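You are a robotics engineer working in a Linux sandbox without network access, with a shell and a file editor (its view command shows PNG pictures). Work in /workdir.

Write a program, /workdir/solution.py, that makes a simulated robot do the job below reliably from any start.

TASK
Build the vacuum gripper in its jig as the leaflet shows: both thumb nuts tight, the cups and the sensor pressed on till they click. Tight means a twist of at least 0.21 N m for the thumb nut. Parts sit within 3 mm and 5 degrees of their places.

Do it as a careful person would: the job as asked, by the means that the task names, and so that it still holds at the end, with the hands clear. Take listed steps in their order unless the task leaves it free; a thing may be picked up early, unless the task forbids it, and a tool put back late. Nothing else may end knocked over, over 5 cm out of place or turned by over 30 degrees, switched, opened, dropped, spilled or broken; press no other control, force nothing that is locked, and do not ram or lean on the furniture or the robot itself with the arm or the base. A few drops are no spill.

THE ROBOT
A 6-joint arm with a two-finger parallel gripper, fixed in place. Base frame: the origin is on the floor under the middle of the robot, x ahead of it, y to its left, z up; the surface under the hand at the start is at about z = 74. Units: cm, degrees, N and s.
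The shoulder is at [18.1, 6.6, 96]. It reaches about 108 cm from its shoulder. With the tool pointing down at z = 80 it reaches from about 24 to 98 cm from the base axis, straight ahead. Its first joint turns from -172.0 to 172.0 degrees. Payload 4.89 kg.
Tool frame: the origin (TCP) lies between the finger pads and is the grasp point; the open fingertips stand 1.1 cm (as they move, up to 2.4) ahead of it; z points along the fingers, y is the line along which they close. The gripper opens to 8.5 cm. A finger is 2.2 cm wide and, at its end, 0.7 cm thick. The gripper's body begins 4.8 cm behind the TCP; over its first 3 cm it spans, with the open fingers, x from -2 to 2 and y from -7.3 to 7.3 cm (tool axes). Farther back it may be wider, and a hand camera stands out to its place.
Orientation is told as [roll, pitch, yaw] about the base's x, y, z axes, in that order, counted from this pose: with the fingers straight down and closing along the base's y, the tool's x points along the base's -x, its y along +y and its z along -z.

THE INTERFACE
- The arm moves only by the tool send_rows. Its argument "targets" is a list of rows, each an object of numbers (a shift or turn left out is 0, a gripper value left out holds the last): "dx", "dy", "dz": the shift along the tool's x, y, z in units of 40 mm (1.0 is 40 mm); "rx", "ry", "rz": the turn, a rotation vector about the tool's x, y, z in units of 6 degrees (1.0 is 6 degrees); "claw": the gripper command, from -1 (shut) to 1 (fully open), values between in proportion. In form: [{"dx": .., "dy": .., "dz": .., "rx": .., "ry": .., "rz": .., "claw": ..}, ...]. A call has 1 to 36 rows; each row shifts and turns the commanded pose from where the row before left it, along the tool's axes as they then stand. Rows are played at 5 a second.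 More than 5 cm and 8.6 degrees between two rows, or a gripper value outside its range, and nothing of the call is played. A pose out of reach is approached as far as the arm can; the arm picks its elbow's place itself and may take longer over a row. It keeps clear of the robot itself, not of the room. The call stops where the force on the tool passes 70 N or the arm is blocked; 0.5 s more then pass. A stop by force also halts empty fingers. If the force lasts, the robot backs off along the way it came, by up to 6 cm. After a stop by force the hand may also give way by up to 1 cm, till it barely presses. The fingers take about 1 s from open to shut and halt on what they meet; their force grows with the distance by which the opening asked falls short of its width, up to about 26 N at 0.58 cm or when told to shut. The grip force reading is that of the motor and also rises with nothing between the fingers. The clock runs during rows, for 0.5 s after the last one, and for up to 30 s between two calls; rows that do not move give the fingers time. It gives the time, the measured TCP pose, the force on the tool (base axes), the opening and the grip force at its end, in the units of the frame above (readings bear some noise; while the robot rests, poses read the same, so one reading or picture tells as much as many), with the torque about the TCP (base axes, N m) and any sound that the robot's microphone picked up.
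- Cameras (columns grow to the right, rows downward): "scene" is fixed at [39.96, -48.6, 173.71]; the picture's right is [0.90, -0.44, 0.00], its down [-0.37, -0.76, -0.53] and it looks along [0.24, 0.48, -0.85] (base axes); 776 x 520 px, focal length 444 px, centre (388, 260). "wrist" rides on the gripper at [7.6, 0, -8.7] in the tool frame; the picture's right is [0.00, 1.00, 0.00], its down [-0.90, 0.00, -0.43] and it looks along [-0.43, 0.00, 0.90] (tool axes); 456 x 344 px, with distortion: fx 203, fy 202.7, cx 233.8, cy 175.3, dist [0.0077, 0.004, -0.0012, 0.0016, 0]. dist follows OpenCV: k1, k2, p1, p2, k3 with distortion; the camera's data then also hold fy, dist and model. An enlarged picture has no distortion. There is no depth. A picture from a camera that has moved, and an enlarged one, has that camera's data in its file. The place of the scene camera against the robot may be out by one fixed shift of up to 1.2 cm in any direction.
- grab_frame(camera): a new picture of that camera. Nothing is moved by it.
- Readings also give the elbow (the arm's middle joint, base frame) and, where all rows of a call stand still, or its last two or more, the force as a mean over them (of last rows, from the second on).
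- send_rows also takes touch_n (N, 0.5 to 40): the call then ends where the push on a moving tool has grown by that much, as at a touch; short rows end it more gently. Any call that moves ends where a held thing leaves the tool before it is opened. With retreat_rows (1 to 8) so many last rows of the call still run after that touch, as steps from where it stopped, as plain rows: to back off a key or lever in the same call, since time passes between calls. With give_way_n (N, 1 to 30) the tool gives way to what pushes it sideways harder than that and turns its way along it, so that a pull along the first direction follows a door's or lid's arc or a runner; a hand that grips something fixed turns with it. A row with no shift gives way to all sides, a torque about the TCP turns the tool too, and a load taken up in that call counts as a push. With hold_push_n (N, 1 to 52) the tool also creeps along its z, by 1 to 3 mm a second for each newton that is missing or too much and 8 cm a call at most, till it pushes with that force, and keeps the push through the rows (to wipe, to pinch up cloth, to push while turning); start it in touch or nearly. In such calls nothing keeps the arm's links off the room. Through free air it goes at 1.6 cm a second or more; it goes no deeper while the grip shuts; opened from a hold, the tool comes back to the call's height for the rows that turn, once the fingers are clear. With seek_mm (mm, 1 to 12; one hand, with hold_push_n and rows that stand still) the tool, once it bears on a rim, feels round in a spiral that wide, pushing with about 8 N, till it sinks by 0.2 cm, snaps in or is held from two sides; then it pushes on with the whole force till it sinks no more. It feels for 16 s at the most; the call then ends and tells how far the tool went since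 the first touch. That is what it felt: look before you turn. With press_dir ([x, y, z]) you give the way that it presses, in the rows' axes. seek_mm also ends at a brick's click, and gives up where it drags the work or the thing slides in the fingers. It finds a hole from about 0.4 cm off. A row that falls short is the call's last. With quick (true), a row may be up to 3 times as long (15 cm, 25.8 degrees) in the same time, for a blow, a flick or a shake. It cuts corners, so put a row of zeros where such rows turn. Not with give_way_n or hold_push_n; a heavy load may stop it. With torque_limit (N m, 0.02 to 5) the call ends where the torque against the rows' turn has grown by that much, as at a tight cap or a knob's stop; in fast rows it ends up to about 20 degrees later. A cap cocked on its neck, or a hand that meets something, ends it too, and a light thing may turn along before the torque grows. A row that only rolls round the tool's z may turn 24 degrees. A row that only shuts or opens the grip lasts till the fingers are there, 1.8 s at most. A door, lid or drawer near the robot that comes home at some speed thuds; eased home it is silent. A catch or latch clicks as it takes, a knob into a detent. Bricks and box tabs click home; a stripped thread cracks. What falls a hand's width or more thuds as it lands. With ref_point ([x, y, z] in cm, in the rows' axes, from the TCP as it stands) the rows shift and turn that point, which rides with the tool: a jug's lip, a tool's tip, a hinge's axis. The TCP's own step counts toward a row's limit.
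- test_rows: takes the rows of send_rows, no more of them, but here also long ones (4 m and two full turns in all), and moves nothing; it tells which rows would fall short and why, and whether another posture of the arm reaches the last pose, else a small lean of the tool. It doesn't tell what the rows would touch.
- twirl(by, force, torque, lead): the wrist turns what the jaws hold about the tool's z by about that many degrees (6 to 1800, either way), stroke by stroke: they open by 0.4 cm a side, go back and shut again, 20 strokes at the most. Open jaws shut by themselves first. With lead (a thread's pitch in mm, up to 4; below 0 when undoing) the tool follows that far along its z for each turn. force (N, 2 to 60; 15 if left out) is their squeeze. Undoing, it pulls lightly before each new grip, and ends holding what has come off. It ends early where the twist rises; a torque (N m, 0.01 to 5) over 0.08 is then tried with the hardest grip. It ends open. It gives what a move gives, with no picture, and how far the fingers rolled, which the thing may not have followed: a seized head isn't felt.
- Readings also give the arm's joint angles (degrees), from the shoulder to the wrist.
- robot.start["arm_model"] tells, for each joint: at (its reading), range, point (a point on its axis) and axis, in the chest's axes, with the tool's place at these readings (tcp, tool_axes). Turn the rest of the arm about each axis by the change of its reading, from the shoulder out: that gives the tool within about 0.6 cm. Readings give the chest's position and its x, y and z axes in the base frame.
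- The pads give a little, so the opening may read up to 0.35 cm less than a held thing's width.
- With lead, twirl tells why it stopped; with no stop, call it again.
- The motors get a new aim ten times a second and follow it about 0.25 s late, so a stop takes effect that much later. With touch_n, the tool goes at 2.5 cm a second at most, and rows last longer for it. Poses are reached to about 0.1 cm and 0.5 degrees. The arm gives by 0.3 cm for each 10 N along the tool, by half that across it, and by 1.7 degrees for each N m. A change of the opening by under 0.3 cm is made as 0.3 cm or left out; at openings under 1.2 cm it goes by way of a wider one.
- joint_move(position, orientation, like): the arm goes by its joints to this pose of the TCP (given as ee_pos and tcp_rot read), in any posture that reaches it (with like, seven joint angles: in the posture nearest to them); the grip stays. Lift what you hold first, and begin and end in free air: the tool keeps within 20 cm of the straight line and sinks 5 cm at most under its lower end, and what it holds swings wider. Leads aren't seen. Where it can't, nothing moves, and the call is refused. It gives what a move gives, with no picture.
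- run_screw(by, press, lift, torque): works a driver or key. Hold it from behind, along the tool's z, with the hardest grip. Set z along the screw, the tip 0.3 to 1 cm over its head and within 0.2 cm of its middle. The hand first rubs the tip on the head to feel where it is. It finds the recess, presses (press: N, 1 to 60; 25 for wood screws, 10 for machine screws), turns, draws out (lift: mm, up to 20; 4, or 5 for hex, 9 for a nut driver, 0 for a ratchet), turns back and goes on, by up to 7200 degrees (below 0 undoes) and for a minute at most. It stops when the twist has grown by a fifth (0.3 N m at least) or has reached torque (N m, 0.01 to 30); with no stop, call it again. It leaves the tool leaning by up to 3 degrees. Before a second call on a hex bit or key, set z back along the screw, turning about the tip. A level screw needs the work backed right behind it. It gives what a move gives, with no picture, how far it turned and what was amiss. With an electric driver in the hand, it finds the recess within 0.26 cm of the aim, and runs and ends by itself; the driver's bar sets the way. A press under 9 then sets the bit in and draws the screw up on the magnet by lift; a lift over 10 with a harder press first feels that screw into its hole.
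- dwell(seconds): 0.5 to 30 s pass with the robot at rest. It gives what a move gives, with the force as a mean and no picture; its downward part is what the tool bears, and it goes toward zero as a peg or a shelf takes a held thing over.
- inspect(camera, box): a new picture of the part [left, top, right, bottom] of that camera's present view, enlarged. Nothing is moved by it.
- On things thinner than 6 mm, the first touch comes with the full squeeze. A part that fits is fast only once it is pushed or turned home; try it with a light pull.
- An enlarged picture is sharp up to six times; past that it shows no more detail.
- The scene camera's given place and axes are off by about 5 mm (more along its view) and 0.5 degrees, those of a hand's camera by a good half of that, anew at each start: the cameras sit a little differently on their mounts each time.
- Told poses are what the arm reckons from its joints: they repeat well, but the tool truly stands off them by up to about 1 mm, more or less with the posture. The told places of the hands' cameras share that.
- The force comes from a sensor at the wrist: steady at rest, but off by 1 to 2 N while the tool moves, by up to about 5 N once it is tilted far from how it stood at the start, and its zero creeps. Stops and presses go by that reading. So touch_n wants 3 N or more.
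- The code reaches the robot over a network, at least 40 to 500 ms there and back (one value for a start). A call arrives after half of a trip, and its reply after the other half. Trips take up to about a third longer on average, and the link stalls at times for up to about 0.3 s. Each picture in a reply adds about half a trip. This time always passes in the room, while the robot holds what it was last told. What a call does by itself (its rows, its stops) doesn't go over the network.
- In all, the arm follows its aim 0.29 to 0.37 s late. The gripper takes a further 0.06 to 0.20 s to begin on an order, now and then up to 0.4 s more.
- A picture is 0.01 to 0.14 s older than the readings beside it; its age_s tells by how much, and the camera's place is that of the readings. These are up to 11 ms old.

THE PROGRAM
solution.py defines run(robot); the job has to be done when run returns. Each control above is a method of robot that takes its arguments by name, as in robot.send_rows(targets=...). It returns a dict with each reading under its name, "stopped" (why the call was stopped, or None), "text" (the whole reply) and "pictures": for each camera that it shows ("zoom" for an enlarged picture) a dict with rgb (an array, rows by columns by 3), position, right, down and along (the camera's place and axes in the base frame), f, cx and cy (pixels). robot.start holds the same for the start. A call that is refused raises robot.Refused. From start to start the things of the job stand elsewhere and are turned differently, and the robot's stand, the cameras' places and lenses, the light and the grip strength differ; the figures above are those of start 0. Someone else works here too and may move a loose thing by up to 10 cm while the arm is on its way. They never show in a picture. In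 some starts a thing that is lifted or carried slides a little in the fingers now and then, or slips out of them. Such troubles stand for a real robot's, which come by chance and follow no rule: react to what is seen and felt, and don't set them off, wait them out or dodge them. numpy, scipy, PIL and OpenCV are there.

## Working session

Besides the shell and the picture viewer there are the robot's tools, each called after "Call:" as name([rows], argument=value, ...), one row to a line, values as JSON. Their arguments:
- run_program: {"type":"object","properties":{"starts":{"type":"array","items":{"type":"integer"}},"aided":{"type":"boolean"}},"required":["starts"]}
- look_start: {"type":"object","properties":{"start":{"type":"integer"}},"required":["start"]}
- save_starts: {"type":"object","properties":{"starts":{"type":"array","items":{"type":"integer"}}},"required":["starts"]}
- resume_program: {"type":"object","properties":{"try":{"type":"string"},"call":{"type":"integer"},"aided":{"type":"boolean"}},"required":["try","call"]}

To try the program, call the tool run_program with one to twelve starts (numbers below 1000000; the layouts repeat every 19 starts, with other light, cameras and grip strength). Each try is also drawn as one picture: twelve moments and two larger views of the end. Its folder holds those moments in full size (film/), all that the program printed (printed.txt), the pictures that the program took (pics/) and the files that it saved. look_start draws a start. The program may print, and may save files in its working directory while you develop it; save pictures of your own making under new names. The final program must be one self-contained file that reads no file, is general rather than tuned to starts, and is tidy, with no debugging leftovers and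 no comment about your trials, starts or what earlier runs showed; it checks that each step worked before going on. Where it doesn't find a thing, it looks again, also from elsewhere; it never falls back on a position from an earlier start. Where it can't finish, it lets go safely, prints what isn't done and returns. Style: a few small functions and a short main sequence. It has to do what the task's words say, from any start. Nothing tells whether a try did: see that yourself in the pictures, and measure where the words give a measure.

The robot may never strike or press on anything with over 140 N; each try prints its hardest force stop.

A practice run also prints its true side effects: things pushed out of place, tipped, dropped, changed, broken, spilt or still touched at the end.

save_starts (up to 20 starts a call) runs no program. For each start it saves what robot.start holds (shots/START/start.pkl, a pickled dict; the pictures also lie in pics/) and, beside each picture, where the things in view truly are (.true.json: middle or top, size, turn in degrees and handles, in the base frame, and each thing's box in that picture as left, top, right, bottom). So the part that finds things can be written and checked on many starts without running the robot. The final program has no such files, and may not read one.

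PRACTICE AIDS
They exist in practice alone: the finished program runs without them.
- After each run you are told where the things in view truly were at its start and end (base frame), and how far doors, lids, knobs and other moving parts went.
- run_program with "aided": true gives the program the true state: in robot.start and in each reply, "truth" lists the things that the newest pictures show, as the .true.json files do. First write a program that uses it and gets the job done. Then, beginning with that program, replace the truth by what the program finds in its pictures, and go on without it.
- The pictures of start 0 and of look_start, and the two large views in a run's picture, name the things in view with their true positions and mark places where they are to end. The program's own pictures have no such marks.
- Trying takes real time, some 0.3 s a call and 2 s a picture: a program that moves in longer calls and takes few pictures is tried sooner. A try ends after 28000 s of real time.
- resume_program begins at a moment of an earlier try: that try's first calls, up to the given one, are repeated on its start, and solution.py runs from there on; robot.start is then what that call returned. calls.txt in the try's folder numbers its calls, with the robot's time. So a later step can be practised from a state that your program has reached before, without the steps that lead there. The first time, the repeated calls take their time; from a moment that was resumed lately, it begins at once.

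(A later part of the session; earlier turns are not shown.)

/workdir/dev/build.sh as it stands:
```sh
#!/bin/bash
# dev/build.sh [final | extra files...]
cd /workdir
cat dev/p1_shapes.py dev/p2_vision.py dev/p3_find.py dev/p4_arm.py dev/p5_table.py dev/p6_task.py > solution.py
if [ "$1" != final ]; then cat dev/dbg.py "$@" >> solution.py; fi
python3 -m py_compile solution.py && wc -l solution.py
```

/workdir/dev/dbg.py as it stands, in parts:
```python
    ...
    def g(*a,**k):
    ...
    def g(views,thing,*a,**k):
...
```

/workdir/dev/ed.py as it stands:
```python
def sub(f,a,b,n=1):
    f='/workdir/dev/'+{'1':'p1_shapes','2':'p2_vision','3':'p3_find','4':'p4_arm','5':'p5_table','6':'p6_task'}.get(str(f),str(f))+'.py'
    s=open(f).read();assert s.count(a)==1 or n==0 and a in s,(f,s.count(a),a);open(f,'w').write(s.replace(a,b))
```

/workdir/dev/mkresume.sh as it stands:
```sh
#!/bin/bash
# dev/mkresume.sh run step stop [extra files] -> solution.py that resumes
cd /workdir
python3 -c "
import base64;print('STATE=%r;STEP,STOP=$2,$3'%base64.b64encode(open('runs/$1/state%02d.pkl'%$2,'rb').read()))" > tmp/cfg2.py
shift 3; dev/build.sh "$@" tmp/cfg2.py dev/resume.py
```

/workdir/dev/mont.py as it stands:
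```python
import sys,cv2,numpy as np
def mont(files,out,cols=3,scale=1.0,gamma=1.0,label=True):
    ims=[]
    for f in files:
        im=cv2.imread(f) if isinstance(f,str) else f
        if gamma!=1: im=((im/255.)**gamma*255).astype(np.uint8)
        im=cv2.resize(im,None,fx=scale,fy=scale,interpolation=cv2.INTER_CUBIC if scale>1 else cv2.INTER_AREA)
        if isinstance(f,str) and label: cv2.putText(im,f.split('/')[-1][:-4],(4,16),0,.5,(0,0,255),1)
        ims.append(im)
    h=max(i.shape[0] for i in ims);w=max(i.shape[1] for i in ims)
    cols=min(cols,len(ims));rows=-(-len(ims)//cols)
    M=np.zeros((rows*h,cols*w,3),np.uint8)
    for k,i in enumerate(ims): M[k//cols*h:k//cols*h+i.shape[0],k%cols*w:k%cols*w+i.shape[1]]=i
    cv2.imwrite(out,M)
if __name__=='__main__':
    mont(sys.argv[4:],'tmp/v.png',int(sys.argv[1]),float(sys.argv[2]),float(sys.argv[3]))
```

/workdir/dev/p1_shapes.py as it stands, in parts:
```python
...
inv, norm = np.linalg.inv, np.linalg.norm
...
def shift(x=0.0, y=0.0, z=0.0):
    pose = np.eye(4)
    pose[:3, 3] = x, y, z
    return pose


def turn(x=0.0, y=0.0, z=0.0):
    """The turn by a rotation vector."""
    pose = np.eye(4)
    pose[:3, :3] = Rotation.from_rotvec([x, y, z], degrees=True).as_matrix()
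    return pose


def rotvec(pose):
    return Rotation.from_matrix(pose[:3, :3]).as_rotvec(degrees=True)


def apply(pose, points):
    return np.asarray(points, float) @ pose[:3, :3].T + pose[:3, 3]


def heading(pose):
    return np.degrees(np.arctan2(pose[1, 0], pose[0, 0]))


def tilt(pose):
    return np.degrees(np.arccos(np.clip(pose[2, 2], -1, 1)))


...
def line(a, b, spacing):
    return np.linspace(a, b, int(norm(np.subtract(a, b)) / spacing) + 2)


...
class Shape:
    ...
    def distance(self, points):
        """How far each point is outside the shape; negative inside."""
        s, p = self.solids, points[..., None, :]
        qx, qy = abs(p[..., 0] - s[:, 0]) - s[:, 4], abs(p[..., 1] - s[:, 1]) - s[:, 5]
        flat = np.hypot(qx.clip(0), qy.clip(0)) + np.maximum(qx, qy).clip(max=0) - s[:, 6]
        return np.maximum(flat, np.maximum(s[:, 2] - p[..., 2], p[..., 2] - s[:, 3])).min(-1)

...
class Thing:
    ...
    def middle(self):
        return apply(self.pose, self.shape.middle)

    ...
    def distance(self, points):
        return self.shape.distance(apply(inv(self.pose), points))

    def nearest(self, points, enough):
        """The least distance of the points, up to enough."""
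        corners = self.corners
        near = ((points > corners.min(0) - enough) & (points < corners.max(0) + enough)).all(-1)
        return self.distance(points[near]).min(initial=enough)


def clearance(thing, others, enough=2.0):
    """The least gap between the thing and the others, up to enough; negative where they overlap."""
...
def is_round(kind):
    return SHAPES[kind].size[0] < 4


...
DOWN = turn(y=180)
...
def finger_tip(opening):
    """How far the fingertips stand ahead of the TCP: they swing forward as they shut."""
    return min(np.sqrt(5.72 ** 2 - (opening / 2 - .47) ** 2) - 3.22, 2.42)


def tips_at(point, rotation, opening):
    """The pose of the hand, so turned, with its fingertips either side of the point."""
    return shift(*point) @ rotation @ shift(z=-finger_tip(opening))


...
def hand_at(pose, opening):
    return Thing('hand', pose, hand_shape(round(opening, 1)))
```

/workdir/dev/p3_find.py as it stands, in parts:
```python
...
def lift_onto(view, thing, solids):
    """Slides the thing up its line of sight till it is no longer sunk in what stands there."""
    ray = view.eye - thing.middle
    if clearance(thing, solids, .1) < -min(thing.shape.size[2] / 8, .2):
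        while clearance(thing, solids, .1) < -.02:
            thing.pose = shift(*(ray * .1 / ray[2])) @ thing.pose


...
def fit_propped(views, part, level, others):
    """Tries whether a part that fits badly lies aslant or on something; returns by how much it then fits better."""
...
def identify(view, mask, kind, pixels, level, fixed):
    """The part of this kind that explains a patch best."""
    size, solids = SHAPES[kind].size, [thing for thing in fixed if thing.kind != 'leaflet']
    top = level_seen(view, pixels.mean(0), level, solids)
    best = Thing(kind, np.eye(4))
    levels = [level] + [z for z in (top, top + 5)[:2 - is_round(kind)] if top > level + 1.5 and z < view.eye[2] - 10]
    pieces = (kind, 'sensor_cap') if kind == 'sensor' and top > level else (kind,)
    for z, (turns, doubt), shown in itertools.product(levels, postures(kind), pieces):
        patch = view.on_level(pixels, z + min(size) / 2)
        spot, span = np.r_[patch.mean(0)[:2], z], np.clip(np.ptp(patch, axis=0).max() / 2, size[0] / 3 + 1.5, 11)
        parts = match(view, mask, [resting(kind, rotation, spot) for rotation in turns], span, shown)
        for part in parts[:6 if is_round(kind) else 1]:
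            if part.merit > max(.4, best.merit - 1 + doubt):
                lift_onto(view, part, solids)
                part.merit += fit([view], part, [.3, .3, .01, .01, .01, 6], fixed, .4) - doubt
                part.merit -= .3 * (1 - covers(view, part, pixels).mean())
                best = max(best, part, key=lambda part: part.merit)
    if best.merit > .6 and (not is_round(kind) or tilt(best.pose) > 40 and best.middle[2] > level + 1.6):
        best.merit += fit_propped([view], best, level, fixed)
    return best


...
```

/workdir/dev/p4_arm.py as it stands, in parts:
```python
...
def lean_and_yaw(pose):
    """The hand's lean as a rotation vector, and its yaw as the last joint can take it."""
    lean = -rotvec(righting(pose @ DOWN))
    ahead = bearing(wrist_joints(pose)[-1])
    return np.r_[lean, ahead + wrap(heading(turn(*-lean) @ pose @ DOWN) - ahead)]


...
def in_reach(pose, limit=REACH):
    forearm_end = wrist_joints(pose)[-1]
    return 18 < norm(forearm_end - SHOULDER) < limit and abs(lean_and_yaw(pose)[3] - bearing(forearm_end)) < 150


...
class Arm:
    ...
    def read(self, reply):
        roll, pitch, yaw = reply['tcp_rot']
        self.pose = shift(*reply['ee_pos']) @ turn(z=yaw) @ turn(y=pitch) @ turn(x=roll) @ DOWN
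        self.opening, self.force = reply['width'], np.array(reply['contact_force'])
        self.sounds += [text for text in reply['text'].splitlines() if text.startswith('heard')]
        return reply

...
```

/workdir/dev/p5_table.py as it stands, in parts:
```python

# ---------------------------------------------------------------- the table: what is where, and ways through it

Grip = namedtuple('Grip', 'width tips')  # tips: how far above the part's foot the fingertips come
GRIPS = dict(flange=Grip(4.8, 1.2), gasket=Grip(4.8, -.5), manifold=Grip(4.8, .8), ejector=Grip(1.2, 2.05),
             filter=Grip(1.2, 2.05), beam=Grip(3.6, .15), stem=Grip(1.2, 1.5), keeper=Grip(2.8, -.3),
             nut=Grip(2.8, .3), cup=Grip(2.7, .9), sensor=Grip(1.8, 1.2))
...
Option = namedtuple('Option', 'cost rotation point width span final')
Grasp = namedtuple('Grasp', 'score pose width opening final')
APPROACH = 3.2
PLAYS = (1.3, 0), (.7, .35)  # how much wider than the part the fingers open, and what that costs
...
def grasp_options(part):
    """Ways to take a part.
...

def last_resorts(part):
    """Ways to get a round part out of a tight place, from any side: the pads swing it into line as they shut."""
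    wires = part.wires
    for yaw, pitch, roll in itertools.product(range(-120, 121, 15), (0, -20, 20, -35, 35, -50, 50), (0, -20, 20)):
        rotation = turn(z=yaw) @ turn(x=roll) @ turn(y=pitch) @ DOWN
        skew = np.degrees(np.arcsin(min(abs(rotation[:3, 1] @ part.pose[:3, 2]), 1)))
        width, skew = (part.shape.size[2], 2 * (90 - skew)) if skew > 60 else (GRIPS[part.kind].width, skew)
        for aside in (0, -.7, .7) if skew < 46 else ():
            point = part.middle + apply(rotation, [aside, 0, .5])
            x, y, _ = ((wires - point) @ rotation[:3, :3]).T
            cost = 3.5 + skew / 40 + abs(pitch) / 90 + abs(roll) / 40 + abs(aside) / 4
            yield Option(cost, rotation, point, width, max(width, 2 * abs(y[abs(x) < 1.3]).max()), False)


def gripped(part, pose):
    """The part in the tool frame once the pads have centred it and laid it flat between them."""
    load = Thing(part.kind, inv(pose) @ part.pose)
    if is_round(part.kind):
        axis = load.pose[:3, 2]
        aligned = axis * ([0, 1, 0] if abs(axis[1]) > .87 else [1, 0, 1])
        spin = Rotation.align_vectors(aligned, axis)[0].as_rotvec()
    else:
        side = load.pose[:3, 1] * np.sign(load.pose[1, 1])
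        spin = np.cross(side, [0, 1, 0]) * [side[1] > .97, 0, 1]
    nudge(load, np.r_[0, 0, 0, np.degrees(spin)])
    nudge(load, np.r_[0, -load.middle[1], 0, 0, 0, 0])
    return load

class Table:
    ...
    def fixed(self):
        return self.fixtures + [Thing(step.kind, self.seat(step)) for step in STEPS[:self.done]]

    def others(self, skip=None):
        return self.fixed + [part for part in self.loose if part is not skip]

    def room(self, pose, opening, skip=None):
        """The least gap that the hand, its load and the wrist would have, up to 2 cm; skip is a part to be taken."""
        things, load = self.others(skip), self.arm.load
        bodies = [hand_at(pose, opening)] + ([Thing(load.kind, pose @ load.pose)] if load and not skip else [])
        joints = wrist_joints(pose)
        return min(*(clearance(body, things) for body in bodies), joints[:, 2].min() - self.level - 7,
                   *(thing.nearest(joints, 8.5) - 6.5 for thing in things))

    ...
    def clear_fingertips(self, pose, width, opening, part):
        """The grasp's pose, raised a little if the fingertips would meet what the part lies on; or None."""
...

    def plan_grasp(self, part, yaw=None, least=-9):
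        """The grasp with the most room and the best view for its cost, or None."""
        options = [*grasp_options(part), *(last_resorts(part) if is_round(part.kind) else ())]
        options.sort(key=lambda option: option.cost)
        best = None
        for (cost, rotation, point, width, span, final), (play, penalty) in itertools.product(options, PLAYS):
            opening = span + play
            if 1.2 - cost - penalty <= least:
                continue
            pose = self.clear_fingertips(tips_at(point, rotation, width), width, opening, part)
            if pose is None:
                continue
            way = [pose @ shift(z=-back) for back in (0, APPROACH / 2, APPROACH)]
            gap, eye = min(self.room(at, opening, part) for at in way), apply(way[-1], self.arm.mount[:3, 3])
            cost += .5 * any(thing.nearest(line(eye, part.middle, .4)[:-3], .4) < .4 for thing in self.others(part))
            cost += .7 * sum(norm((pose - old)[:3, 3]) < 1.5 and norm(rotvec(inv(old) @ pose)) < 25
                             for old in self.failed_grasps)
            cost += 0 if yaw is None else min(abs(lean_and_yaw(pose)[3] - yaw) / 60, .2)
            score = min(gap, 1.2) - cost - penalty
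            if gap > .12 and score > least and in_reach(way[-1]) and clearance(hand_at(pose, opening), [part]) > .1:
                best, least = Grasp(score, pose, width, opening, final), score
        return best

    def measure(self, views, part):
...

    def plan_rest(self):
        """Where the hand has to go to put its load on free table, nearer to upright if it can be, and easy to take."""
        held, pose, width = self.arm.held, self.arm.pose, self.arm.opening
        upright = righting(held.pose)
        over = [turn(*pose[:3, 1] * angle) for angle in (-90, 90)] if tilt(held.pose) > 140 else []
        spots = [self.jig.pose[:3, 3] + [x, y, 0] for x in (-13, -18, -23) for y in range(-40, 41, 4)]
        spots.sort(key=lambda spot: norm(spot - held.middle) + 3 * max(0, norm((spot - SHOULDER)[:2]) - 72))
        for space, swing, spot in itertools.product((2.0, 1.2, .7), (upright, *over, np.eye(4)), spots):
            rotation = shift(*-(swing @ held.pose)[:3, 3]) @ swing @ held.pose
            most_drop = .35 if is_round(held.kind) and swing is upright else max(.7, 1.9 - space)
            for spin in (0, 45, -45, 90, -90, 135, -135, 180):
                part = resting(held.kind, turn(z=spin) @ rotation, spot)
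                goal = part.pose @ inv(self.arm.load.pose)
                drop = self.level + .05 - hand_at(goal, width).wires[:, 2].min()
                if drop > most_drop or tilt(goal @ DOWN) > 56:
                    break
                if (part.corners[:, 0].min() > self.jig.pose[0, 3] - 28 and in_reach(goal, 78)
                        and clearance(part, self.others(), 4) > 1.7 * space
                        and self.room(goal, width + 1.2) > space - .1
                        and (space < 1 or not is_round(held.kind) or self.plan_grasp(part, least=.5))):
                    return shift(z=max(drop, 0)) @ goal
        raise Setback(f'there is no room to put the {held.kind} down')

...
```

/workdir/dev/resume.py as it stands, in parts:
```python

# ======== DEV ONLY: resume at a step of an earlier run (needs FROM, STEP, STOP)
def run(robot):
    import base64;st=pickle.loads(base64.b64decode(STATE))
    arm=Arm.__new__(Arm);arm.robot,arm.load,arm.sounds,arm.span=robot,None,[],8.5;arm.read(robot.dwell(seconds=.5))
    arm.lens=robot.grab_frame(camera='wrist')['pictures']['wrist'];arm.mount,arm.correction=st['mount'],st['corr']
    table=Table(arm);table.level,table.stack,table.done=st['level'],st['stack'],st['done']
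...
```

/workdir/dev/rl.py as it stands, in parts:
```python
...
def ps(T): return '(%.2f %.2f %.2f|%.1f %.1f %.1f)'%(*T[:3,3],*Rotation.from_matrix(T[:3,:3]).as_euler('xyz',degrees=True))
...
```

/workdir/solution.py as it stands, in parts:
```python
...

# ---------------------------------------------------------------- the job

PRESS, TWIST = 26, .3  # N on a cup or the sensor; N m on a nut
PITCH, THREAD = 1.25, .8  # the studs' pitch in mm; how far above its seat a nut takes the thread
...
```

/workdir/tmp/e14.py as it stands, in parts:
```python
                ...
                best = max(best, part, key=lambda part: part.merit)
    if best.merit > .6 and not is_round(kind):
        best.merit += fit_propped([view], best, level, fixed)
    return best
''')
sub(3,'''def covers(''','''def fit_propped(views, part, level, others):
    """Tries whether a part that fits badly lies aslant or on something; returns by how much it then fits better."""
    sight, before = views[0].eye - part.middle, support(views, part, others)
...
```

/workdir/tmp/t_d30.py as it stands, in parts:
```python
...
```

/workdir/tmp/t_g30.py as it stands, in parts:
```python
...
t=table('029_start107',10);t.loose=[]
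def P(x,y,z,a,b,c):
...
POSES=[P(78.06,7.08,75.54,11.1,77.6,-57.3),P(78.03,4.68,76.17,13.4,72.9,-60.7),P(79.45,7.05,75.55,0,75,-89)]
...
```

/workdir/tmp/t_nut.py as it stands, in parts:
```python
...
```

```bash
cd /workdir && python3 - <<'E'
import sys;sys.path.insert(0,'dev')
from ed import sub
sub(3,"""    if best.merit > .6 and (not is_round(kind) or tilt(best.pose) > 40 and best.middle[2] > level + 1.6):
        best.merit += fit_propped([view], best, level, fixed)
""","""    if best.merit > .6 and not is_round(kind):
        best.merit += fit_propped([view], best, level, fixed)
    elif best.merit > .75 and tilt(best.pose) > 40 and best.wires[:, 2].min() > level + 1:
        best.merit += fit_propped([view], best, level, fixed)
        lift_onto(view, best, solids)
""")
sub(5,'''def last_resorts(part):
    """Ways to get a round part out of a tight place, from any side: the pads swing it into line as they shut."""
    wires = part.wires
    for yaw, pitch, roll in itertools.product(range(-120, 121, 15), (0, -20, 20, -35, 35, -50, 50), (0, -20, 20)):
        rotation = turn(z=yaw) @ turn(x=roll) @ turn(y=pitch) @ DOWN
        skew = np.degrees(np.arcsin(min(abs(rotation[:3, 1] @ part.pose[:3, 2]), 1)))
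        width, skew = (part.shape.size[2], 2 * (90 - skew)) if skew > 60 else (GRIPS[part.kind].width, skew)
        for aside in (0, -.7, .7) if skew < 46 else ():
            point = part.middle + apply(rotation, [aside, 0, .5])
            x, y, _ = ((wires - point) @ rotation[:3, :3]).T
            cost = 3.5 + skew / 40 + abs(pitch) / 90 + abs(roll) / 40 + abs(aside) / 4
            yield Option(cost, rotation, point, width, max(width, 2 * abs(y[abs(x) < 1.3]).max()), False)
''','''def last_resorts(part):
    """Ways to get a round part out of a tight place, from any side: the pads swing it into line as they shut."""
    wires, axis, length = part.wires, part.pose[:3, 2], part.shape.size[2]
    limits = np.array([120, 55, 40, length / 2 - .4, .7])
    for yaw, pitch, roll, along, aside in np.random.default_rng(0).uniform(-limits, limits, (6000, 5)):
        rotation = turn(z=yaw) @ turn(x=roll) @ turn(y=pitch) @ DOWN
        skew = np.degrees(np.arcsin(min(abs(rotation[:3, 1] @ axis), 1)))
        width, along, skew = (length, 0, 2 * (90 - skew)) if skew > 60 else (GRIPS[part.kind].width, along, skew)
        if skew < 46 and tilt(rotation @ DOWN) < 56:
            point = part.middle + along * axis + apply(rotation, [aside, 0, .4])
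            x, y, z = ((wires - point) @ rotation[:3, :3]).T
            span = 2 * abs(y[(abs(x) < 1.3) & (z < .2)]).max(initial=width / 2)
            yield Option(3.5 + skew / 40 + tilt(rotation @ DOWN) / 90, rotation, point, width, span, False)


def cheapest_first(part):
    for options in (grasp_options, last_resorts)[:1 + is_round(part.kind)]:
        yield from sorted(options(part), key=lambda option: option.cost)


def purchase(part, pose, width):
    """How deep the pads would take in a round part's axis; at both its ends if they take it end to end."""
    length = part.shape.size[2]
    x, y, z = apply(inv(pose) @ part.pose, line([0, 0, 0], [0, 0, length], .3)).T
    depths = np.minimum(1.1 - abs(x), finger_tip(width) - z)
    return depths[[0, -1]].min() if np.ptp(y) > .87 * length else depths.max()
''')
sub(5,'''        options = [*grasp_options(part), *(last_resorts(part) if is_round(part.kind) else ())]
        options.sort(key=lambda option: option.cost)
        best = None
        for (cost, rotation, point, width, span, final), (play, penalty) in itertools.product(options, PLAYS):
            opening = span + play
            if 1.2 - cost - penalty <= least:
                continue
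            pose = self.clear_fingertips(tips_at(point, rotation, width), width, opening, part)
            if pose is None:
                continue
            way = [pose @ shift(z=-back) for back in (0, APPROACH / 2, APPROACH)]
            gap, eye = min(self.room(at, opening, part) for at in way), apply(way[-1], self.arm.mount[:3, 3])
            cost += .5 * any(thing.nearest(line(eye, part.middle, .4)[:-3], .4) < .4 for thing in self.others(part))
            cost += .7 * sum(norm((pose - old)[:3, 3]) < 1.5 and norm(rotvec(inv(old) @ pose)) < 25
                             for old in self.failed_grasps)
            cost += 0 if yaw is None else min(abs(lean_and_yaw(pose)[3] - yaw) / 60, .2)
            score = min(gap, 1.2) - cost - penalty
            if gap > .12 and score > least and in_reach(way[-1]) and clearance(hand_at(pose, opening), [part]) > .1:
                best, least = Grasp(score, pose, width, opening, final), score
        return best
''','''        best = None
        for option in cheapest_first(part):
            if 1.2 - option.cost <= least:
                break
            for play, penalty in PLAYS:
                grasp = 1.2 - option.cost - penalty > least and self.rate(part, option, play, penalty, yaw)
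                if grasp and grasp.score > least:
                    best, least = grasp, grasp.score
        return best
''')
sub(5,'''    def plan_grasp(self, part, yaw=None, least=-9):
        """The grasp with the most room and the best view for its cost, or None."""
''','''    def rate(self, part, option, play, cost, yaw):
        """The option as a grasp, if it can be done; it scores by its room and its view, less its cost."""
        width, opening = option.width, option.span + play
        pose = self.clear_fingertips(tips_at(option.point, option.rotation, width), width, opening, part)
        if pose is None:
            return None
        way = [pose @ shift(z=-back) for back in (0, APPROACH / 2, APPROACH)]
        gap, eye = min(self.room(at, opening, part) for at in way), apply(way[-1], self.arm.mount[:3, 3])
        cost += .5 * any(thing.nearest(line(eye, part.middle, .4)[:-3], .4) < .4 for thing in self.others(part))
        cost += .7 * sum(norm((pose - old)[:3, 3]) < 1.5 and norm(rotvec(inv(old) @ pose)) < 25
                         for old in self.failed_grasps)
        cost += 0 if yaw is None else min(abs(lean_and_yaw(pose)[3] - yaw) / 60, .2)
        cost += 3 * np.clip(.2 - purchase(part, pose, width), 0, .8) if is_round(part.kind) else 0
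        if gap > .12 and in_reach(way[-1]) and clearance(hand_at(pose, opening), [part]) > .1:
            return Grasp(min(gap, 1.2) - option.cost - cost, pose, width, opening, option.final)

    def plan_grasp(self, part, yaw=None, least=-9):
        """The best grasp that scores more than the least, or None."""
''')
E
python3 tmp/t_d30.py | grep -v "   id"; cat > tmp/t_g31.py <<'E'
exec(open('tmp/t_g30.py').read().split("\nif __name__")[0])
import time
for pose in POSES:
    part=Thing('stem',pose);t0=time.time();g=t.plan_grasp(part)
    print('%.0f s'%(time.time()-t0),g and (ps(g.pose@DOWN),round(g.score,2),g.width,round(g.opening,1),'purchase %.2f'%purchase(part,g.pose,g.width),'skew %.0f'%np.degrees(np.arcsin(abs(g.pose[:3,1]@pose[:3,2])))))
E
python3 tmp/t_g31.py
```

```text
47 47
6 10 [('stem', '(78.07 7.10 75.56|8.0 80.0 -60.5)', np.float64(1.69))]
16 26 [('stem', '(78.07 4.69 75.98|3.3 76.5 -70.3)', np.float64(1.7))]
18 30 [('stem', '(77.84 4.97 76.76|-0.2 86.3 -73.2)', np.float64(1.57))]
20 34 [('stem', '(77.93 4.72 76.46|6.4 76.9 -67.1)', np.float64(1.71))]
30 50 [('stem', '(79.34 7.23 75.78|4.2 82.2 -82.9)', np.float64(1.41))]
32 54 [('stem', '(79.28 7.23 76.00|0.4 84.7 -86.0)', np.float64(1.53))]
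34 58 [('stem', '(79.22 7.24 76.25|2.3 85.7 -83.2)', np.float64(1.42))]
67 s ('(77.14 7.21 77.61|2.2 -25.5 -31.7)', np.float64(-4.42), 1.2, np.float64(4.0), 'purchase 0.17', 'skew 36')
47 s ('(77.35 3.41 78.61|-28.0 10.4 112.4)', np.float64(-3.7), 1.2, np.float64(3.0), 'purchase 0.25', 'skew 3')
53 s ('(78.14 5.51 78.07|-13.3 -24.1 -3.1)', np.float64(-5.27), np.float64(4.17), np.float64(5.7), 'purchase -0.17', 'skew 80')
```

```bash
cd /workdir; dev/mkresume.sh 029_start107 10 12
```

```text
1709 solution.py
```

Call:
resume_program(try="029_start107", call=272)

```text
start 107: the program ran to its end; ended at 2007 s after 174 calls; force stops 0; side effects: none; picture: runs/031_start107/film.png
truly, at the start (base frame, cm): arm flange middle [53.8, 18.5, 78.5], turned -109.0 degrees; flat gasket middle [77.5, 34.0, 75.2], turned -89.0 degrees; vacuum manifold middle [74.9, 47.8, 75.3], turned 17.0 degrees; gripper beam middle [91.6, 13.1, 74.6], turned 86.0 degrees; keeper strip middle [93.5, -28.6, 75.3], turned -87.0 degrees; ejector cartridge middle [72.9, -38.9, 75.6], turned 135.0 degrees; filter cartridge middle [51.7, -23.6, 75.6], turned 100.0 degrees; ejector cartridge middle [80.7, -45.2, 75.6], turned -155.0 degrees; cup stem middle [65.0, 2.6, 76.2], turned -39.0 degrees; cup stem middle [69.8, -16.8, 76.2], turned -86.0 degrees; cup stem middle [63.7, -23.5, 76.2], turned 158.0 degrees; cup stem middle [74.7, -23.9, 76.2], turned 30.0 degrees; thumb nut middle [72.6, -1.5, 74.7], turned -145.0 degrees; thumb nut middle [84.9, 35.7, 74.7], turned -6.0 degrees; suction cup middle [87.0, -19.8, 75.2], turned -95.0 degrees; suction cup middle [80.8, -49.3, 75.2], turned -172.0 degrees
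truly, at the end (base frame, cm): arm flange middle [82.0, -3.0, 79.5], turned -90.0 degrees; flat gasket middle [82.0, -2.9, 77.5], turned -90.0 degrees; vacuum manifold middle [82.0, -3.0, 79.0], turned 90.0 degrees; gripper beam middle [82.1, -3.0, 80.9], turned 91.0 degrees; keeper strip middle [93.5, -28.6, 75.3], turned -87.0 degrees; ejector cartridge middle [82.0, -4.8, 79.8], turned -134.0 degrees; filter cartridge middle [82.1, -3.0, 79.8], turned -169.0 degrees; ejector cartridge middle [82.0, -1.3, 79.8], turned 179.0 degrees; cup stem middle [79.5, 6.1, 75.5], turned -168.0 degrees; cup stem middle [82.2, -11.3, 82.8], turned 5.0 degrees; cup stem middle [82.1, -15.1, 82.8], turned -111.0 degrees; cup stem middle [82.0, 5.1, 82.8], turned -158.0 degrees; thumb nut middle [72.6, -1.5, 74.7], turned -145.0 degrees; thumb nut middle [84.9, 35.7, 74.7], turned -6.0 degrees; suction cup middle [80.8, -49.3, 75.2], turned -172.0 degrees; suction cup middle [81.2, -20.7, 75.2], turned -174.0 degrees
Trying again: the fingers missed the stem.
Trying again: there is no room to take the stem.
Trying again: there is no room to take the stem.
Trying again: there is no room to take the stem.
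Trying again: there is no room to take the stem.
Trying again: there is no room to take the stem.
Trying again: there is no room to take the stem.
Trying again: there is no room to take the stem.
Trying again: there is no room to take the stem.
Trying again: there is no room to take the stem.
Trying again: there is no room to take the stem.
Trying again: there is no room to take the stem.
Trying again: there is no room to take the stem.
Trying again: there is no room to take the stem.
Stopped the stem could not be built in
```

```bash
cd /workdir && cut -c1-200 runs/031_start107/log.txt | grep -v -E "fit_propped|shows_paint|sight_stack|seen_at_seat" | sed -n '8,60p'; R=runs/031_start107; python3 dev/mont.py 3 1.0 0.8 $(ls $R/d0*_{update,measure_stem}.jpg | sort | sed -n '2,7p')
```

```text
  . 5 (81.86 10.65 91.92|-0.2 -0.1 -89.8) F[ 0.3  0.4 -0.5] w8.51 t463.5 
  . 7 (81.90 7.30 91.90|0.0 -0.2 90.2) F[ 0.   0.2 -0.3] w8.51 t469.3 
< finish_in_place False
> do  stem@12 t469 r21
 < plan_grasp G(76.99 6.41 78.24|39.4 -2.6 -78.6) o2.9 False s-3.83
 > examine  stem(78.06 7.22 76.71|180.0 85.0 110.1) m1.37 -77.66 t469 r66
  . 9 (79.19 3.26 88.84|0.3 -0.1 -77.6) F[-0.2  0.5  0.3] w8.51 t504.5 
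  update d008 + nut(72.61 -1.48 73.94|-0.0 -0.0 -0.0) m2.00 stem(78.12 7.03 75.41|-4.2 78.5 -73.4) m1.61 - 
 < examine stem(78.12 7.03 75.41|-4.2 78.5 -73.4) m1.61 
 < plan_grasp G(77.23 6.76 77.59|-1.1 -27.8 -22.7) o4.6 False s-4.80
 > take  stem(78.12 7.03 75.41|-4.2 78.5 -73.4) m1.61  t504 r135
  < plan_grasp G(77.23 6.76 77.59|-1.1 -27.8 -22.7) o4.6 False s-4.80
  . 11 (75.93 7.39 80.37|-1.0 -27.4 -22.8) F[-0.5 -1.   0.5] w4.64 t538.5 
  fit measure stem 0.83 d [-0.03  0.02  0.13] [-1.1 -0.3  0.8] (78.10 7.06 75.53|-9.5 78.1 -77.8) d009
  < plan_grasp G(77.18 7.19 77.61|2.2 -25.5 -31.7) o4.0 False s-4.61
  . 13 (75.92 7.72 80.56|1.9 -25.7 -31.5) F[-0.7 -0.6 -1.4] w4.03 t569.7 
  . 14 (77.20 7.27 77.45|2.3 -25.6 -32.1) F[-0.4 -0.9 -0.3] w4.03 t571.6 
  . 15 (77.09 7.27 77.60|2.4 -25.7 -32.2) F[-2.   0.6  2. ] w0.00 t573.0 ['stopped in row 1: the held thing left the tool']
  . 16 (77.06 7.29 77.64|2.5 -25.7 -32.2) F[-0.9 -0.1  1.2] w4.00 t574.5 
 !! take Setback('the fingers missed the stem')
 > recover  t574 r291
  . 17 (77.07 7.29 77.62|2.5 -25.7 -32.2) F[-0.1 -0.6 -0.1] w5.20 t575.7 
  . 18 (74.94 8.40 82.55|2.5 -25.7 -32.2) F[-0.9  0.1 -0.4] w5.20 t577.4 
  . 19 (74.95 8.38 89.97|2.5 -25.7 -32.2) F[-0.2 -0.6 -0.2] w5.20 t579.1 
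  . 20 (79.38 7.31 94.85|0.0 0.3 0.0) F[0.5 0.6 0.5] w8.51 t581.3 
  update d010 + stem(79.91 8.11 75.71|180.0 85.0 77.3) m1.39 - 
 > finish_in_place  stem@12 t581 r298
   . 22 (82.00 10.60 91.95|0.3 0.1 -90.1) F[ 0.5  0.4 -1. ] w8.51 t585.8 
   . 24 (81.86 7.29 92.00|0.0 -0.1 90.2) F[-0.3  0.3  0.2] w8.51 t591.6 
 < finish_in_place False
 > examine  stem(79.91 8.11 75.71|180.0 85.0 77.3) m1.39 0 t592 r361
  . 26 (81.43 6.08 87.81|-0.4 -0.0 -0.2) F[0.6 1.  0.2] w8.48 t624.8 
  update d015 + stem(79.70 8.24 75.71|-180.0 85.0 82.0) m1.55 - 
 < examine stem(79.70 8.24 75.71|-180.0 85.0 82.0) m1.55 
 < plan_grasp G(78.87 6.70 78.01|-17.2 -35.1 -0.1) o5.8 False s-7.10
 > take  stem(79.70 8.24 75.71|-180.0 85.0 82.0) m1.55  t625 r437
  < plan_grasp G(78.87 6.70 78.01|-17.2 -35.1 -0.1) o5.8 False s-7.10
  . 28 (77.15 7.69 80.45|-17.0 -35.1 -0.2) F[-0.6 -0.6 -0.5] w5.79 t658.5 
  fit measure stem 0.77 d [-0.   -0.03 -0.1 ] [ 0.6  0.4 -0.9] (79.77 8.23 75.59|-173.1 85.4 87.9) d016
 !! take Setback('there is no room to take the stem')
 > recover  t658 r571
  . 30 (73.60 9.57 85.49|-17.0 -35.2 -0.2) F[ 0.  -1.1 -0.6] w5.79 t690.5 
  . 31 (73.59 9.58 89.89|-17.0 -35.1 -0.2) F[-0.3 -1.3  0.1] w5.79 t691.7 
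  . 32 (79.57 7.74 94.93|0.0 0.0 -0.1) F[ 0.3  0.3 -1.1] w8.48 t693.6 
  update d017 +  - 
 > finish_in_place  stem@12 t694 r598
   . 34 (81.98 10.57 91.84|-0.3 -0.1 -89.8) F[-0.2  0.6 -0.2] w8.48 t698.4 
   . 36 (81.89 7.28 91.89|-0.1 -0.3 90.0) F[ 0.3  1.  -0.2] w8.48 t704.1 
 < finish_in_place False
 > examine  stem(79.77 8.23 75.59|-173.1 85.4 87.9) m1.55 0 t704 r661
  . 38 (81.46 6.11 87.74|-0.1 -0.1 -0.3) F[ 0.7  0.7 -0.2] w8.48 t737.3 
  update d024 + stem(79.86 8.15 75.81|180.0 85.0 79.6) m1.50 - 
 < examine stem(79.86 8.15 75.81|180.0 85.0 79.6) m1.50 
```

View /workdir/tmp/v.png

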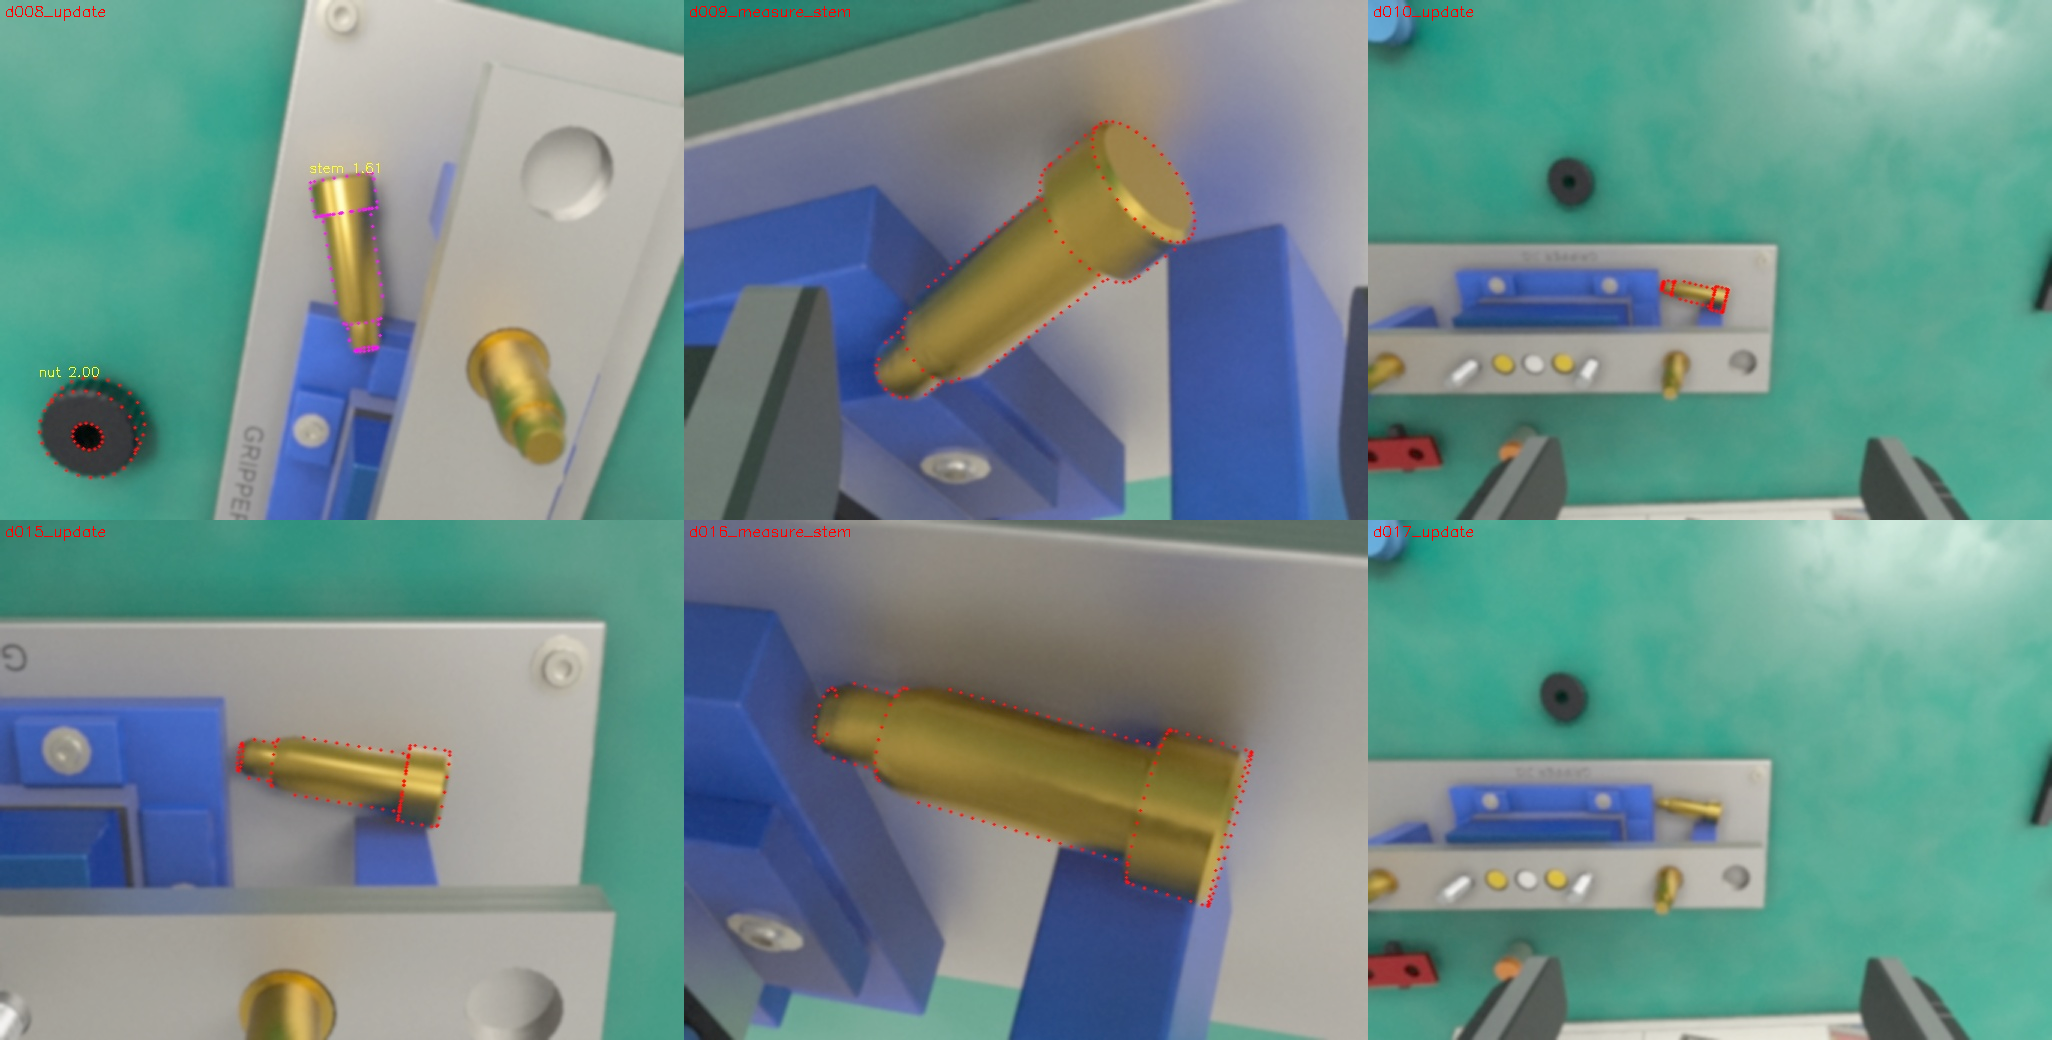

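```bash
cd /workdir; mkdir -p bak/v5_lastresort && cp dev/p*.py bak/v5_lastresort/ && python3 - <<'E'
s=open('bak/clean_v4b.py').read()
a=s.index('\n\n# ---------------------------------------------------------------- the table:');b=s.index('\n\n# ---------------------------------------------------------------- the job')
open('dev/p5_table.py','w').write(s[a:b])
E
dev/build.sh; diff solution.py bak/clean_v4b.py; sed -n '1,62p' dev/p5_table.py; grep -n -A26 "def plan_grasp" dev/p5_table.py
```

```text
1648 solution.py
565,567d564
<     elif best.merit > .75 and tilt(best.pose) > 40 and best.wires[:, 2].min() > level + 1:
<         best.merit += fit_propped([view], best, level, fixed)
<         lift_onto(view, best, solids)


# ---------------------------------------------------------------- the table: what is where, and ways through it

Grip = namedtuple('Grip', 'width tips')  # tips: how far above the part's foot the fingertips come
GRIPS = dict(flange=Grip(4.8, 1.2), gasket=Grip(4.8, -.5), manifold=Grip(4.8, .8), ejector=Grip(1.2, 2.05),
             filter=Grip(1.2, 2.05), beam=Grip(3.6, .15), stem=Grip(1.2, 1.5), keeper=Grip(2.8, -.3),
             nut=Grip(2.8, .3), cup=Grip(2.7, .9), sensor=Grip(1.8, 1.2))
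Grasp = namedtuple('Grasp', 'score pose width opening final')  # final: the part can be built in with this grip
APPROACH = 3.2
CALIBRATION_VIEWS = (-90, 22, 0), (-60, 30, 15), (0, 24, -20), (90, 24, 20), (90, 32, 0), (90, 21, -10)


def grasp_options(part):
    """Ways to take a part as (cost, the hand's turn, the point between the fingertips, width, final).

    A part that lies or stands on its head is taken aslant, so that it can be turned by a right angle.
    Ways that cost 1 or more only serve to move the part to a better place."""
    (width, tips), slant, size = GRIPS[part.kind], tilt(part.pose), part.shape.size
    if is_round(part.kind) and 40 < slant < 140:
        toward_top = turn(z=heading(part.pose @ turn(y=-90)))
        for pitch, flip in itertools.product((45, 40, 50, 0, 20, -20, -45), (0, 180)):
            point = apply(part.pose, [0, 0, max(size[2] / 2 + .2, 1.2)]) if pitch > 30 else part.middle
            rotation = toward_top @ turn(y=pitch) @ turn(z=flip) @ DOWN
            yield (0 if pitch > 30 else 1), rotation, point + rotation[:3, 2] * .6, width, False
        for pitch, flip, aside in itertools.product((0, 20, -20, 45, -45), (0, 180), (0, -.8, .8)):
            rotation = toward_top @ turn(z=90) @ turn(y=pitch) @ turn(z=flip) @ DOWN
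            yield 1.3 + abs(aside) / 4, rotation, part.middle + apply(rotation, [aside, 0, .6]), size[2], False
        return
    yaws = range(-120, 121, 5) if is_round(part.kind) else heading(righting(part.pose) @ part.pose) + np.array([0, 180])
    pitches = (-45, 45, 0, -20, 20) if slant >= 140 else (0, -12, 12, -20, 20, -28, 28, -35, 35, -40, -45, 45)
    places = (0, -2.5, 2.5, -5, 5) if is_long(part.kind) else (0,) if is_round(part.kind) else (0, -1.5, 1.5)
    lying = inv(righting(part.pose)) if 6 < slant < 140 else np.eye(4)
    for yaw, pitch, lean, along in itertools.product(yaws, pitches, (0, 4, 8), places):
        corner = 1.1 * np.sin(np.radians(abs(pitch)))  # how much lower a slanting fingertip's corner comes
        point = apply(part.pose, [along, 0, max(tips, corner - .5)])
        rotation = outward(lean, point) @ lying @ turn(z=yaw) @ turn(y=pitch) @ DOWN
        if slant >= 140:
            point = part.middle + rotation[:3, 2] * .5
        elif part.kind == 'nut':  # so low that slanting fingers must reach down beside it with their corners
            point = point + rotation[:3, 0] * rotation[2, 0]
        final = slant < 2.5 and not pitch and not lean
        cost = 0 if final or slant >= 140 and abs(pitch) == 45 else 1 + abs(pitch) / 60
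        unevenness = width * abs(rotation[:3, 1] @ lying[:3, 2]) / size[2]
        yield cost + abs(wrap(yaw)) / 900 + abs(along) / 15 + lean / 16 + 2 * unevenness, rotation, point, width, final


def gripped(part, pose):
    """The part in the tool frame once the pads have centred it and laid it flat between them."""
    load = Thing(part.kind, inv(pose) @ part.pose)
    if is_round(part.kind):
        axis = load.pose[:3, 2]
        spin = np.cross(axis, axis * [1, 0, 1])
    else:
        side = load.pose[:3, 1] * np.sign(load.pose[1, 1])
        spin = np.cross(side, [0, 1, 0]) * [side[1] > .97, 0, 1]
    nudge(load, np.r_[0, 0, 0, np.degrees(spin)])
    nudge(load, np.r_[0, -load.middle[1], 0, 0, 0, 0])
    return load


class Table:
250:    def plan_grasp(self, part, yaw=None, least=-9):
251-        """The grasp with the most room and the best view for its cost, or None."""
252-        best, options = None, sorted(grasp_options(part), key=lambda option: option[0])
253-        for (cost, rotation, point, width, final), (play, penalty) in itertools.product(options, ((1.3, 0), (.7, .35))):
254-            if 1.2 - cost - penalty <= least:
255-                continue
256-            pose = self.clear_fingertips(tips_at(point, rotation, width), width, width + play, part)
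257-            if pose is None:
258-                continue
259-            way = [pose @ shift(z=-back) for back in (0, APPROACH / 2, APPROACH)]
260-            gap, eye = min(self.room(at, width + play, part) for at in way), apply(way[-1], self.arm.mount[:3, 3])
261-            cost += .5 * any(thing.nearest(line(eye, part.middle, .4)[:-3], .4) < .4 for thing in self.others(part))
262-            cost += .7 * sum(norm((pose - old)[:3, 3]) < 1.5 and norm(rotvec(inv(old) @ pose)) < 25
263-                             for old in self.failed_grasps)
264-            cost += 0 if yaw is None else min(abs(lean_and_yaw(pose)[3] - yaw) / 60, .2)
265-            score = min(gap, 1.2) - cost - penalty
266-            if (gap > .12 and score > least and in_reach(way[-1])
267-                    and clearance(hand_at(pose, width + play), [part]) > .1):
268-                best, least = Grasp(score, pose, width, width + play, final), score
269-        return best
270-
271-    def measure(self, views, part):
272-        """Fits a loose part to pictures from two sides; False if it does not fit them."""
273-        others = self.others(part)
274-        lying, propped = 40 < tilt(part.pose) < 140, part.wires[:, 2].min() > self.level + .15
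275-        roll = 8 if lying or part.kind == 'keeper' else 3 * (propped or tilt(part.pose) % 180 > 1) + .01
276-        pitch = 8 if is_long(part.kind) else roll
```

```bash
cd /workdir && python3 - <<'E'
import sys;sys.path.insert(0,'dev')
from ed import sub
sub(5,'''def gripped(part, pose):''','''def rakes(part, ways):
    """Strokes by which a fingertip would push a round part along one of the ways, as (cost, start, opening, way)."""
    wires, core = part.wires, apply(part.pose, line([0, 0, .3], [0, 0, part.shape.size[2] - .3], .3))
    limits, runs = np.array([120, 50, 25, 6, 2.8, 2.8, 1]), np.arange(0, STROKE - 1, .25)
    for yaw, pitch, roll, aside, *offset in np.random.default_rng(0).uniform(-limits, limits, (20000, 7)):
        rotation, opening = turn(z=yaw) @ turn(y=pitch) @ turn(x=roll) @ DOWN, max(abs(aside) - 1, .1)
        start = tips_at(part.middle + offset, rotation, opening) @ shift(y=np.copysign(opening / 2, aside))
        hand = hand_at(start, opening)
        for rank, way in enumerate(ways if hand.nearest(wires, 1) > .12 else ()):
            hits = hand.distance(core[:, None] - runs[:, None] * way).min(0) < .1
            if hits.any():
                yield rank / 12 + tilt(rotation @ DOWN) / 150 + runs[hits][0] / 8, start, opening, way


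def gripped(part, pose):''')
sub(5,'APPROACH = 3.2\n','APPROACH, STROKE = 3.2, 3.0  # from how far the fingers come at a part; how far they rake one\n')
sub(5,'''    def plan_rest(self):''','''    def plan_rake(self, part):
        """The best stroke that pushes a round part away from the jig's middle, as (start, opening, way); or None."""
        away = heading(self.jig.pose) + np.copysign(90, apply(inv(self.jig.pose), part.middle)[1])
        ways = [apply(turn(z=away + angle), [1, 0, 0]) for angle in (0, 30, -30, 60, -60, 90, -90)]
        ways = [way for way in ways if all(clearance(Thing(part.kind, shift(*way * far) @ part.pose),
                                                     self.others(part), .1) > -.25 for far in line(.7, STROKE, .7))]
        best, least = None, -9
        for cost, start, opening, way in sorted(rakes(part, ways), key=lambda rake: rake[0]):
            gap = .4
            for pose, skip in [*((start @ shift(z=-back), None) for back in line(0, APPROACH, .9)),
                               *((shift(*way * far) @ start, part) for far in line(.7, STROKE, .7))]:
                if gap > max(.12, least + cost):
                    gap = min(gap, self.room(pose, opening, skip)) * in_reach(pose)
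            if gap > max(.12, least + cost):
                best, least = (start, opening, way), gap - cost
        return best

    def plan_rest(self):''')
E
cat > tmp/t_r31.py <<'E'
exec(open('tmp/t_g30.py').read().split("\nif __name__")[0])
import time
POSES.append(P(79.77,8.23,75.59,-173.1,85.4,87.9))
for pose in POSES:
    part=Thing('stem',pose);t.loose=[part];t0=time.time();g=t.plan_rake(part)
    print('%.0f s'%(time.time()-t0),g and (ps(g[0]@DOWN),round(g[1],1),g[2],'gap %.2f'%t.room(g[0],g[1])),flush=True)
E
python3 tmp/t_r31.py
```

```text
24 s None
24 s ('(76.11 4.93 77.00|-22.5 37.8 111.0)', np.float64(4.5), array([-0.87, -0.5 ,  0.  ]), 'gap 0.33')
21 s None
26 s None
```

```bash
cd /workdir && cat > tmp/t_r32.py <<'E'
exec(open('tmp/t_g30.py').read().split("\nif __name__")[0])
pose=P(79.77,8.23,75.59,-173.1,85.4,87.9);part=Thing('stem',pose);t.loose=[part];J=t.jig.pose
print(apply(inv(J)@pose,[[0,0,0],[0,0,4.35]]))
for pitch in (25,30,35,40,45,50,55):
  best=[]
  for op in (.1,2,3.5,5):
   for X in np.arange(7.2,9.1,.3):
    for Y in np.arange(-.4,1.8,.2):
     for Z in (1.0,1.2,1.4):
      rot=turn(y=-pitch)@DOWN
      # lower corner at height Z
      start=tips_at(apply(J,[X+op/2,Y,Z+1.1*np.sin(np.radians(pitch))]),rot,op)
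      h=hand_at(start,op);gp=clearance(h,[part],1)
      if gp<0: continue
      g=[clearance(h,[o],1) for o in t.fixed]
      best.append((min(gp,*g),op,X,Y,Z,gp,t.fixed[int(np.argmin(g))].kind,in_reach(start),t.room(start,op)))
  best.sort(key=lambda b:-b[0]);print(pitch,[np.round(b,2) if not isinstance(b,str) else b for b in best[0]],flush=True)
E
python3 tmp/t_r32.py | sed 's/np.float64//g'
```

```text
[[11.21  2.21  1.65]
 [ 6.92  2.88  1.31]]Traceback (most recent call last):
    return bound(*args, **kwds)
numpy._core._exceptions._UFuncOutputCastingError: Cannot cast ufunc 'multiply' output from dtype('float64') to dtype('bool') with casting rule 'same_kind'

During handling of the above exception, another exception occurred:

Traceback (most recent call last):
  File "/workdir/tmp/t_r32.py", line 17, in <module>
    best.sort(key=lambda b:-b[0]);print(pitch,[np.round(b,2) if not isinstance(b,str) else b for b in best[0]],flush=True)
                                               ~~~~~~~~^^^^^
numpy._core._exceptions._UFuncOutputCastingError: Cannot cast ufunc 'multiply' output from dtype('float64') to dtype('bool') with casting rule 'same_kind'
```

```bash
cd /workdir && sed -i 's/np.round(b,2) if/round(float(b),2) if/' tmp/t_r32.py && python3 tmp/t_r32.py
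```

```text
[[11.21  2.21  1.65]
 [ 6.92  2.88  1.31]]
25 [-0.23, 5.0, 7.5, 1.2, 1.2, 0.08, 'jig', 1.0, -0.23]
30 [0.06, 5.0, 7.8, 1.2, 1.4, 0.06, 'beam', 1.0, 0.06]
35 [0.11, 3.5, 8.1, 0.6, 1.0, 0.18, 'beam', 1.0, 0.11]
40 [0.22, 5.0, 8.7, 0.6, 1.4, 0.26, 'beam', 1.0, 0.22]
45 [0.37, 5.0, 8.7, 0.4, 1.4, 0.39, 'beam', 1.0, 0.37]
50 [0.44, 5.0, 8.7, 0.2, 1.4, 0.44, 'beam', 1.0, 0.44]
55 [0.56, 3.5, 8.7, -0.2, 1.4, 0.6, 'jig', 1.0, 0.56]
```

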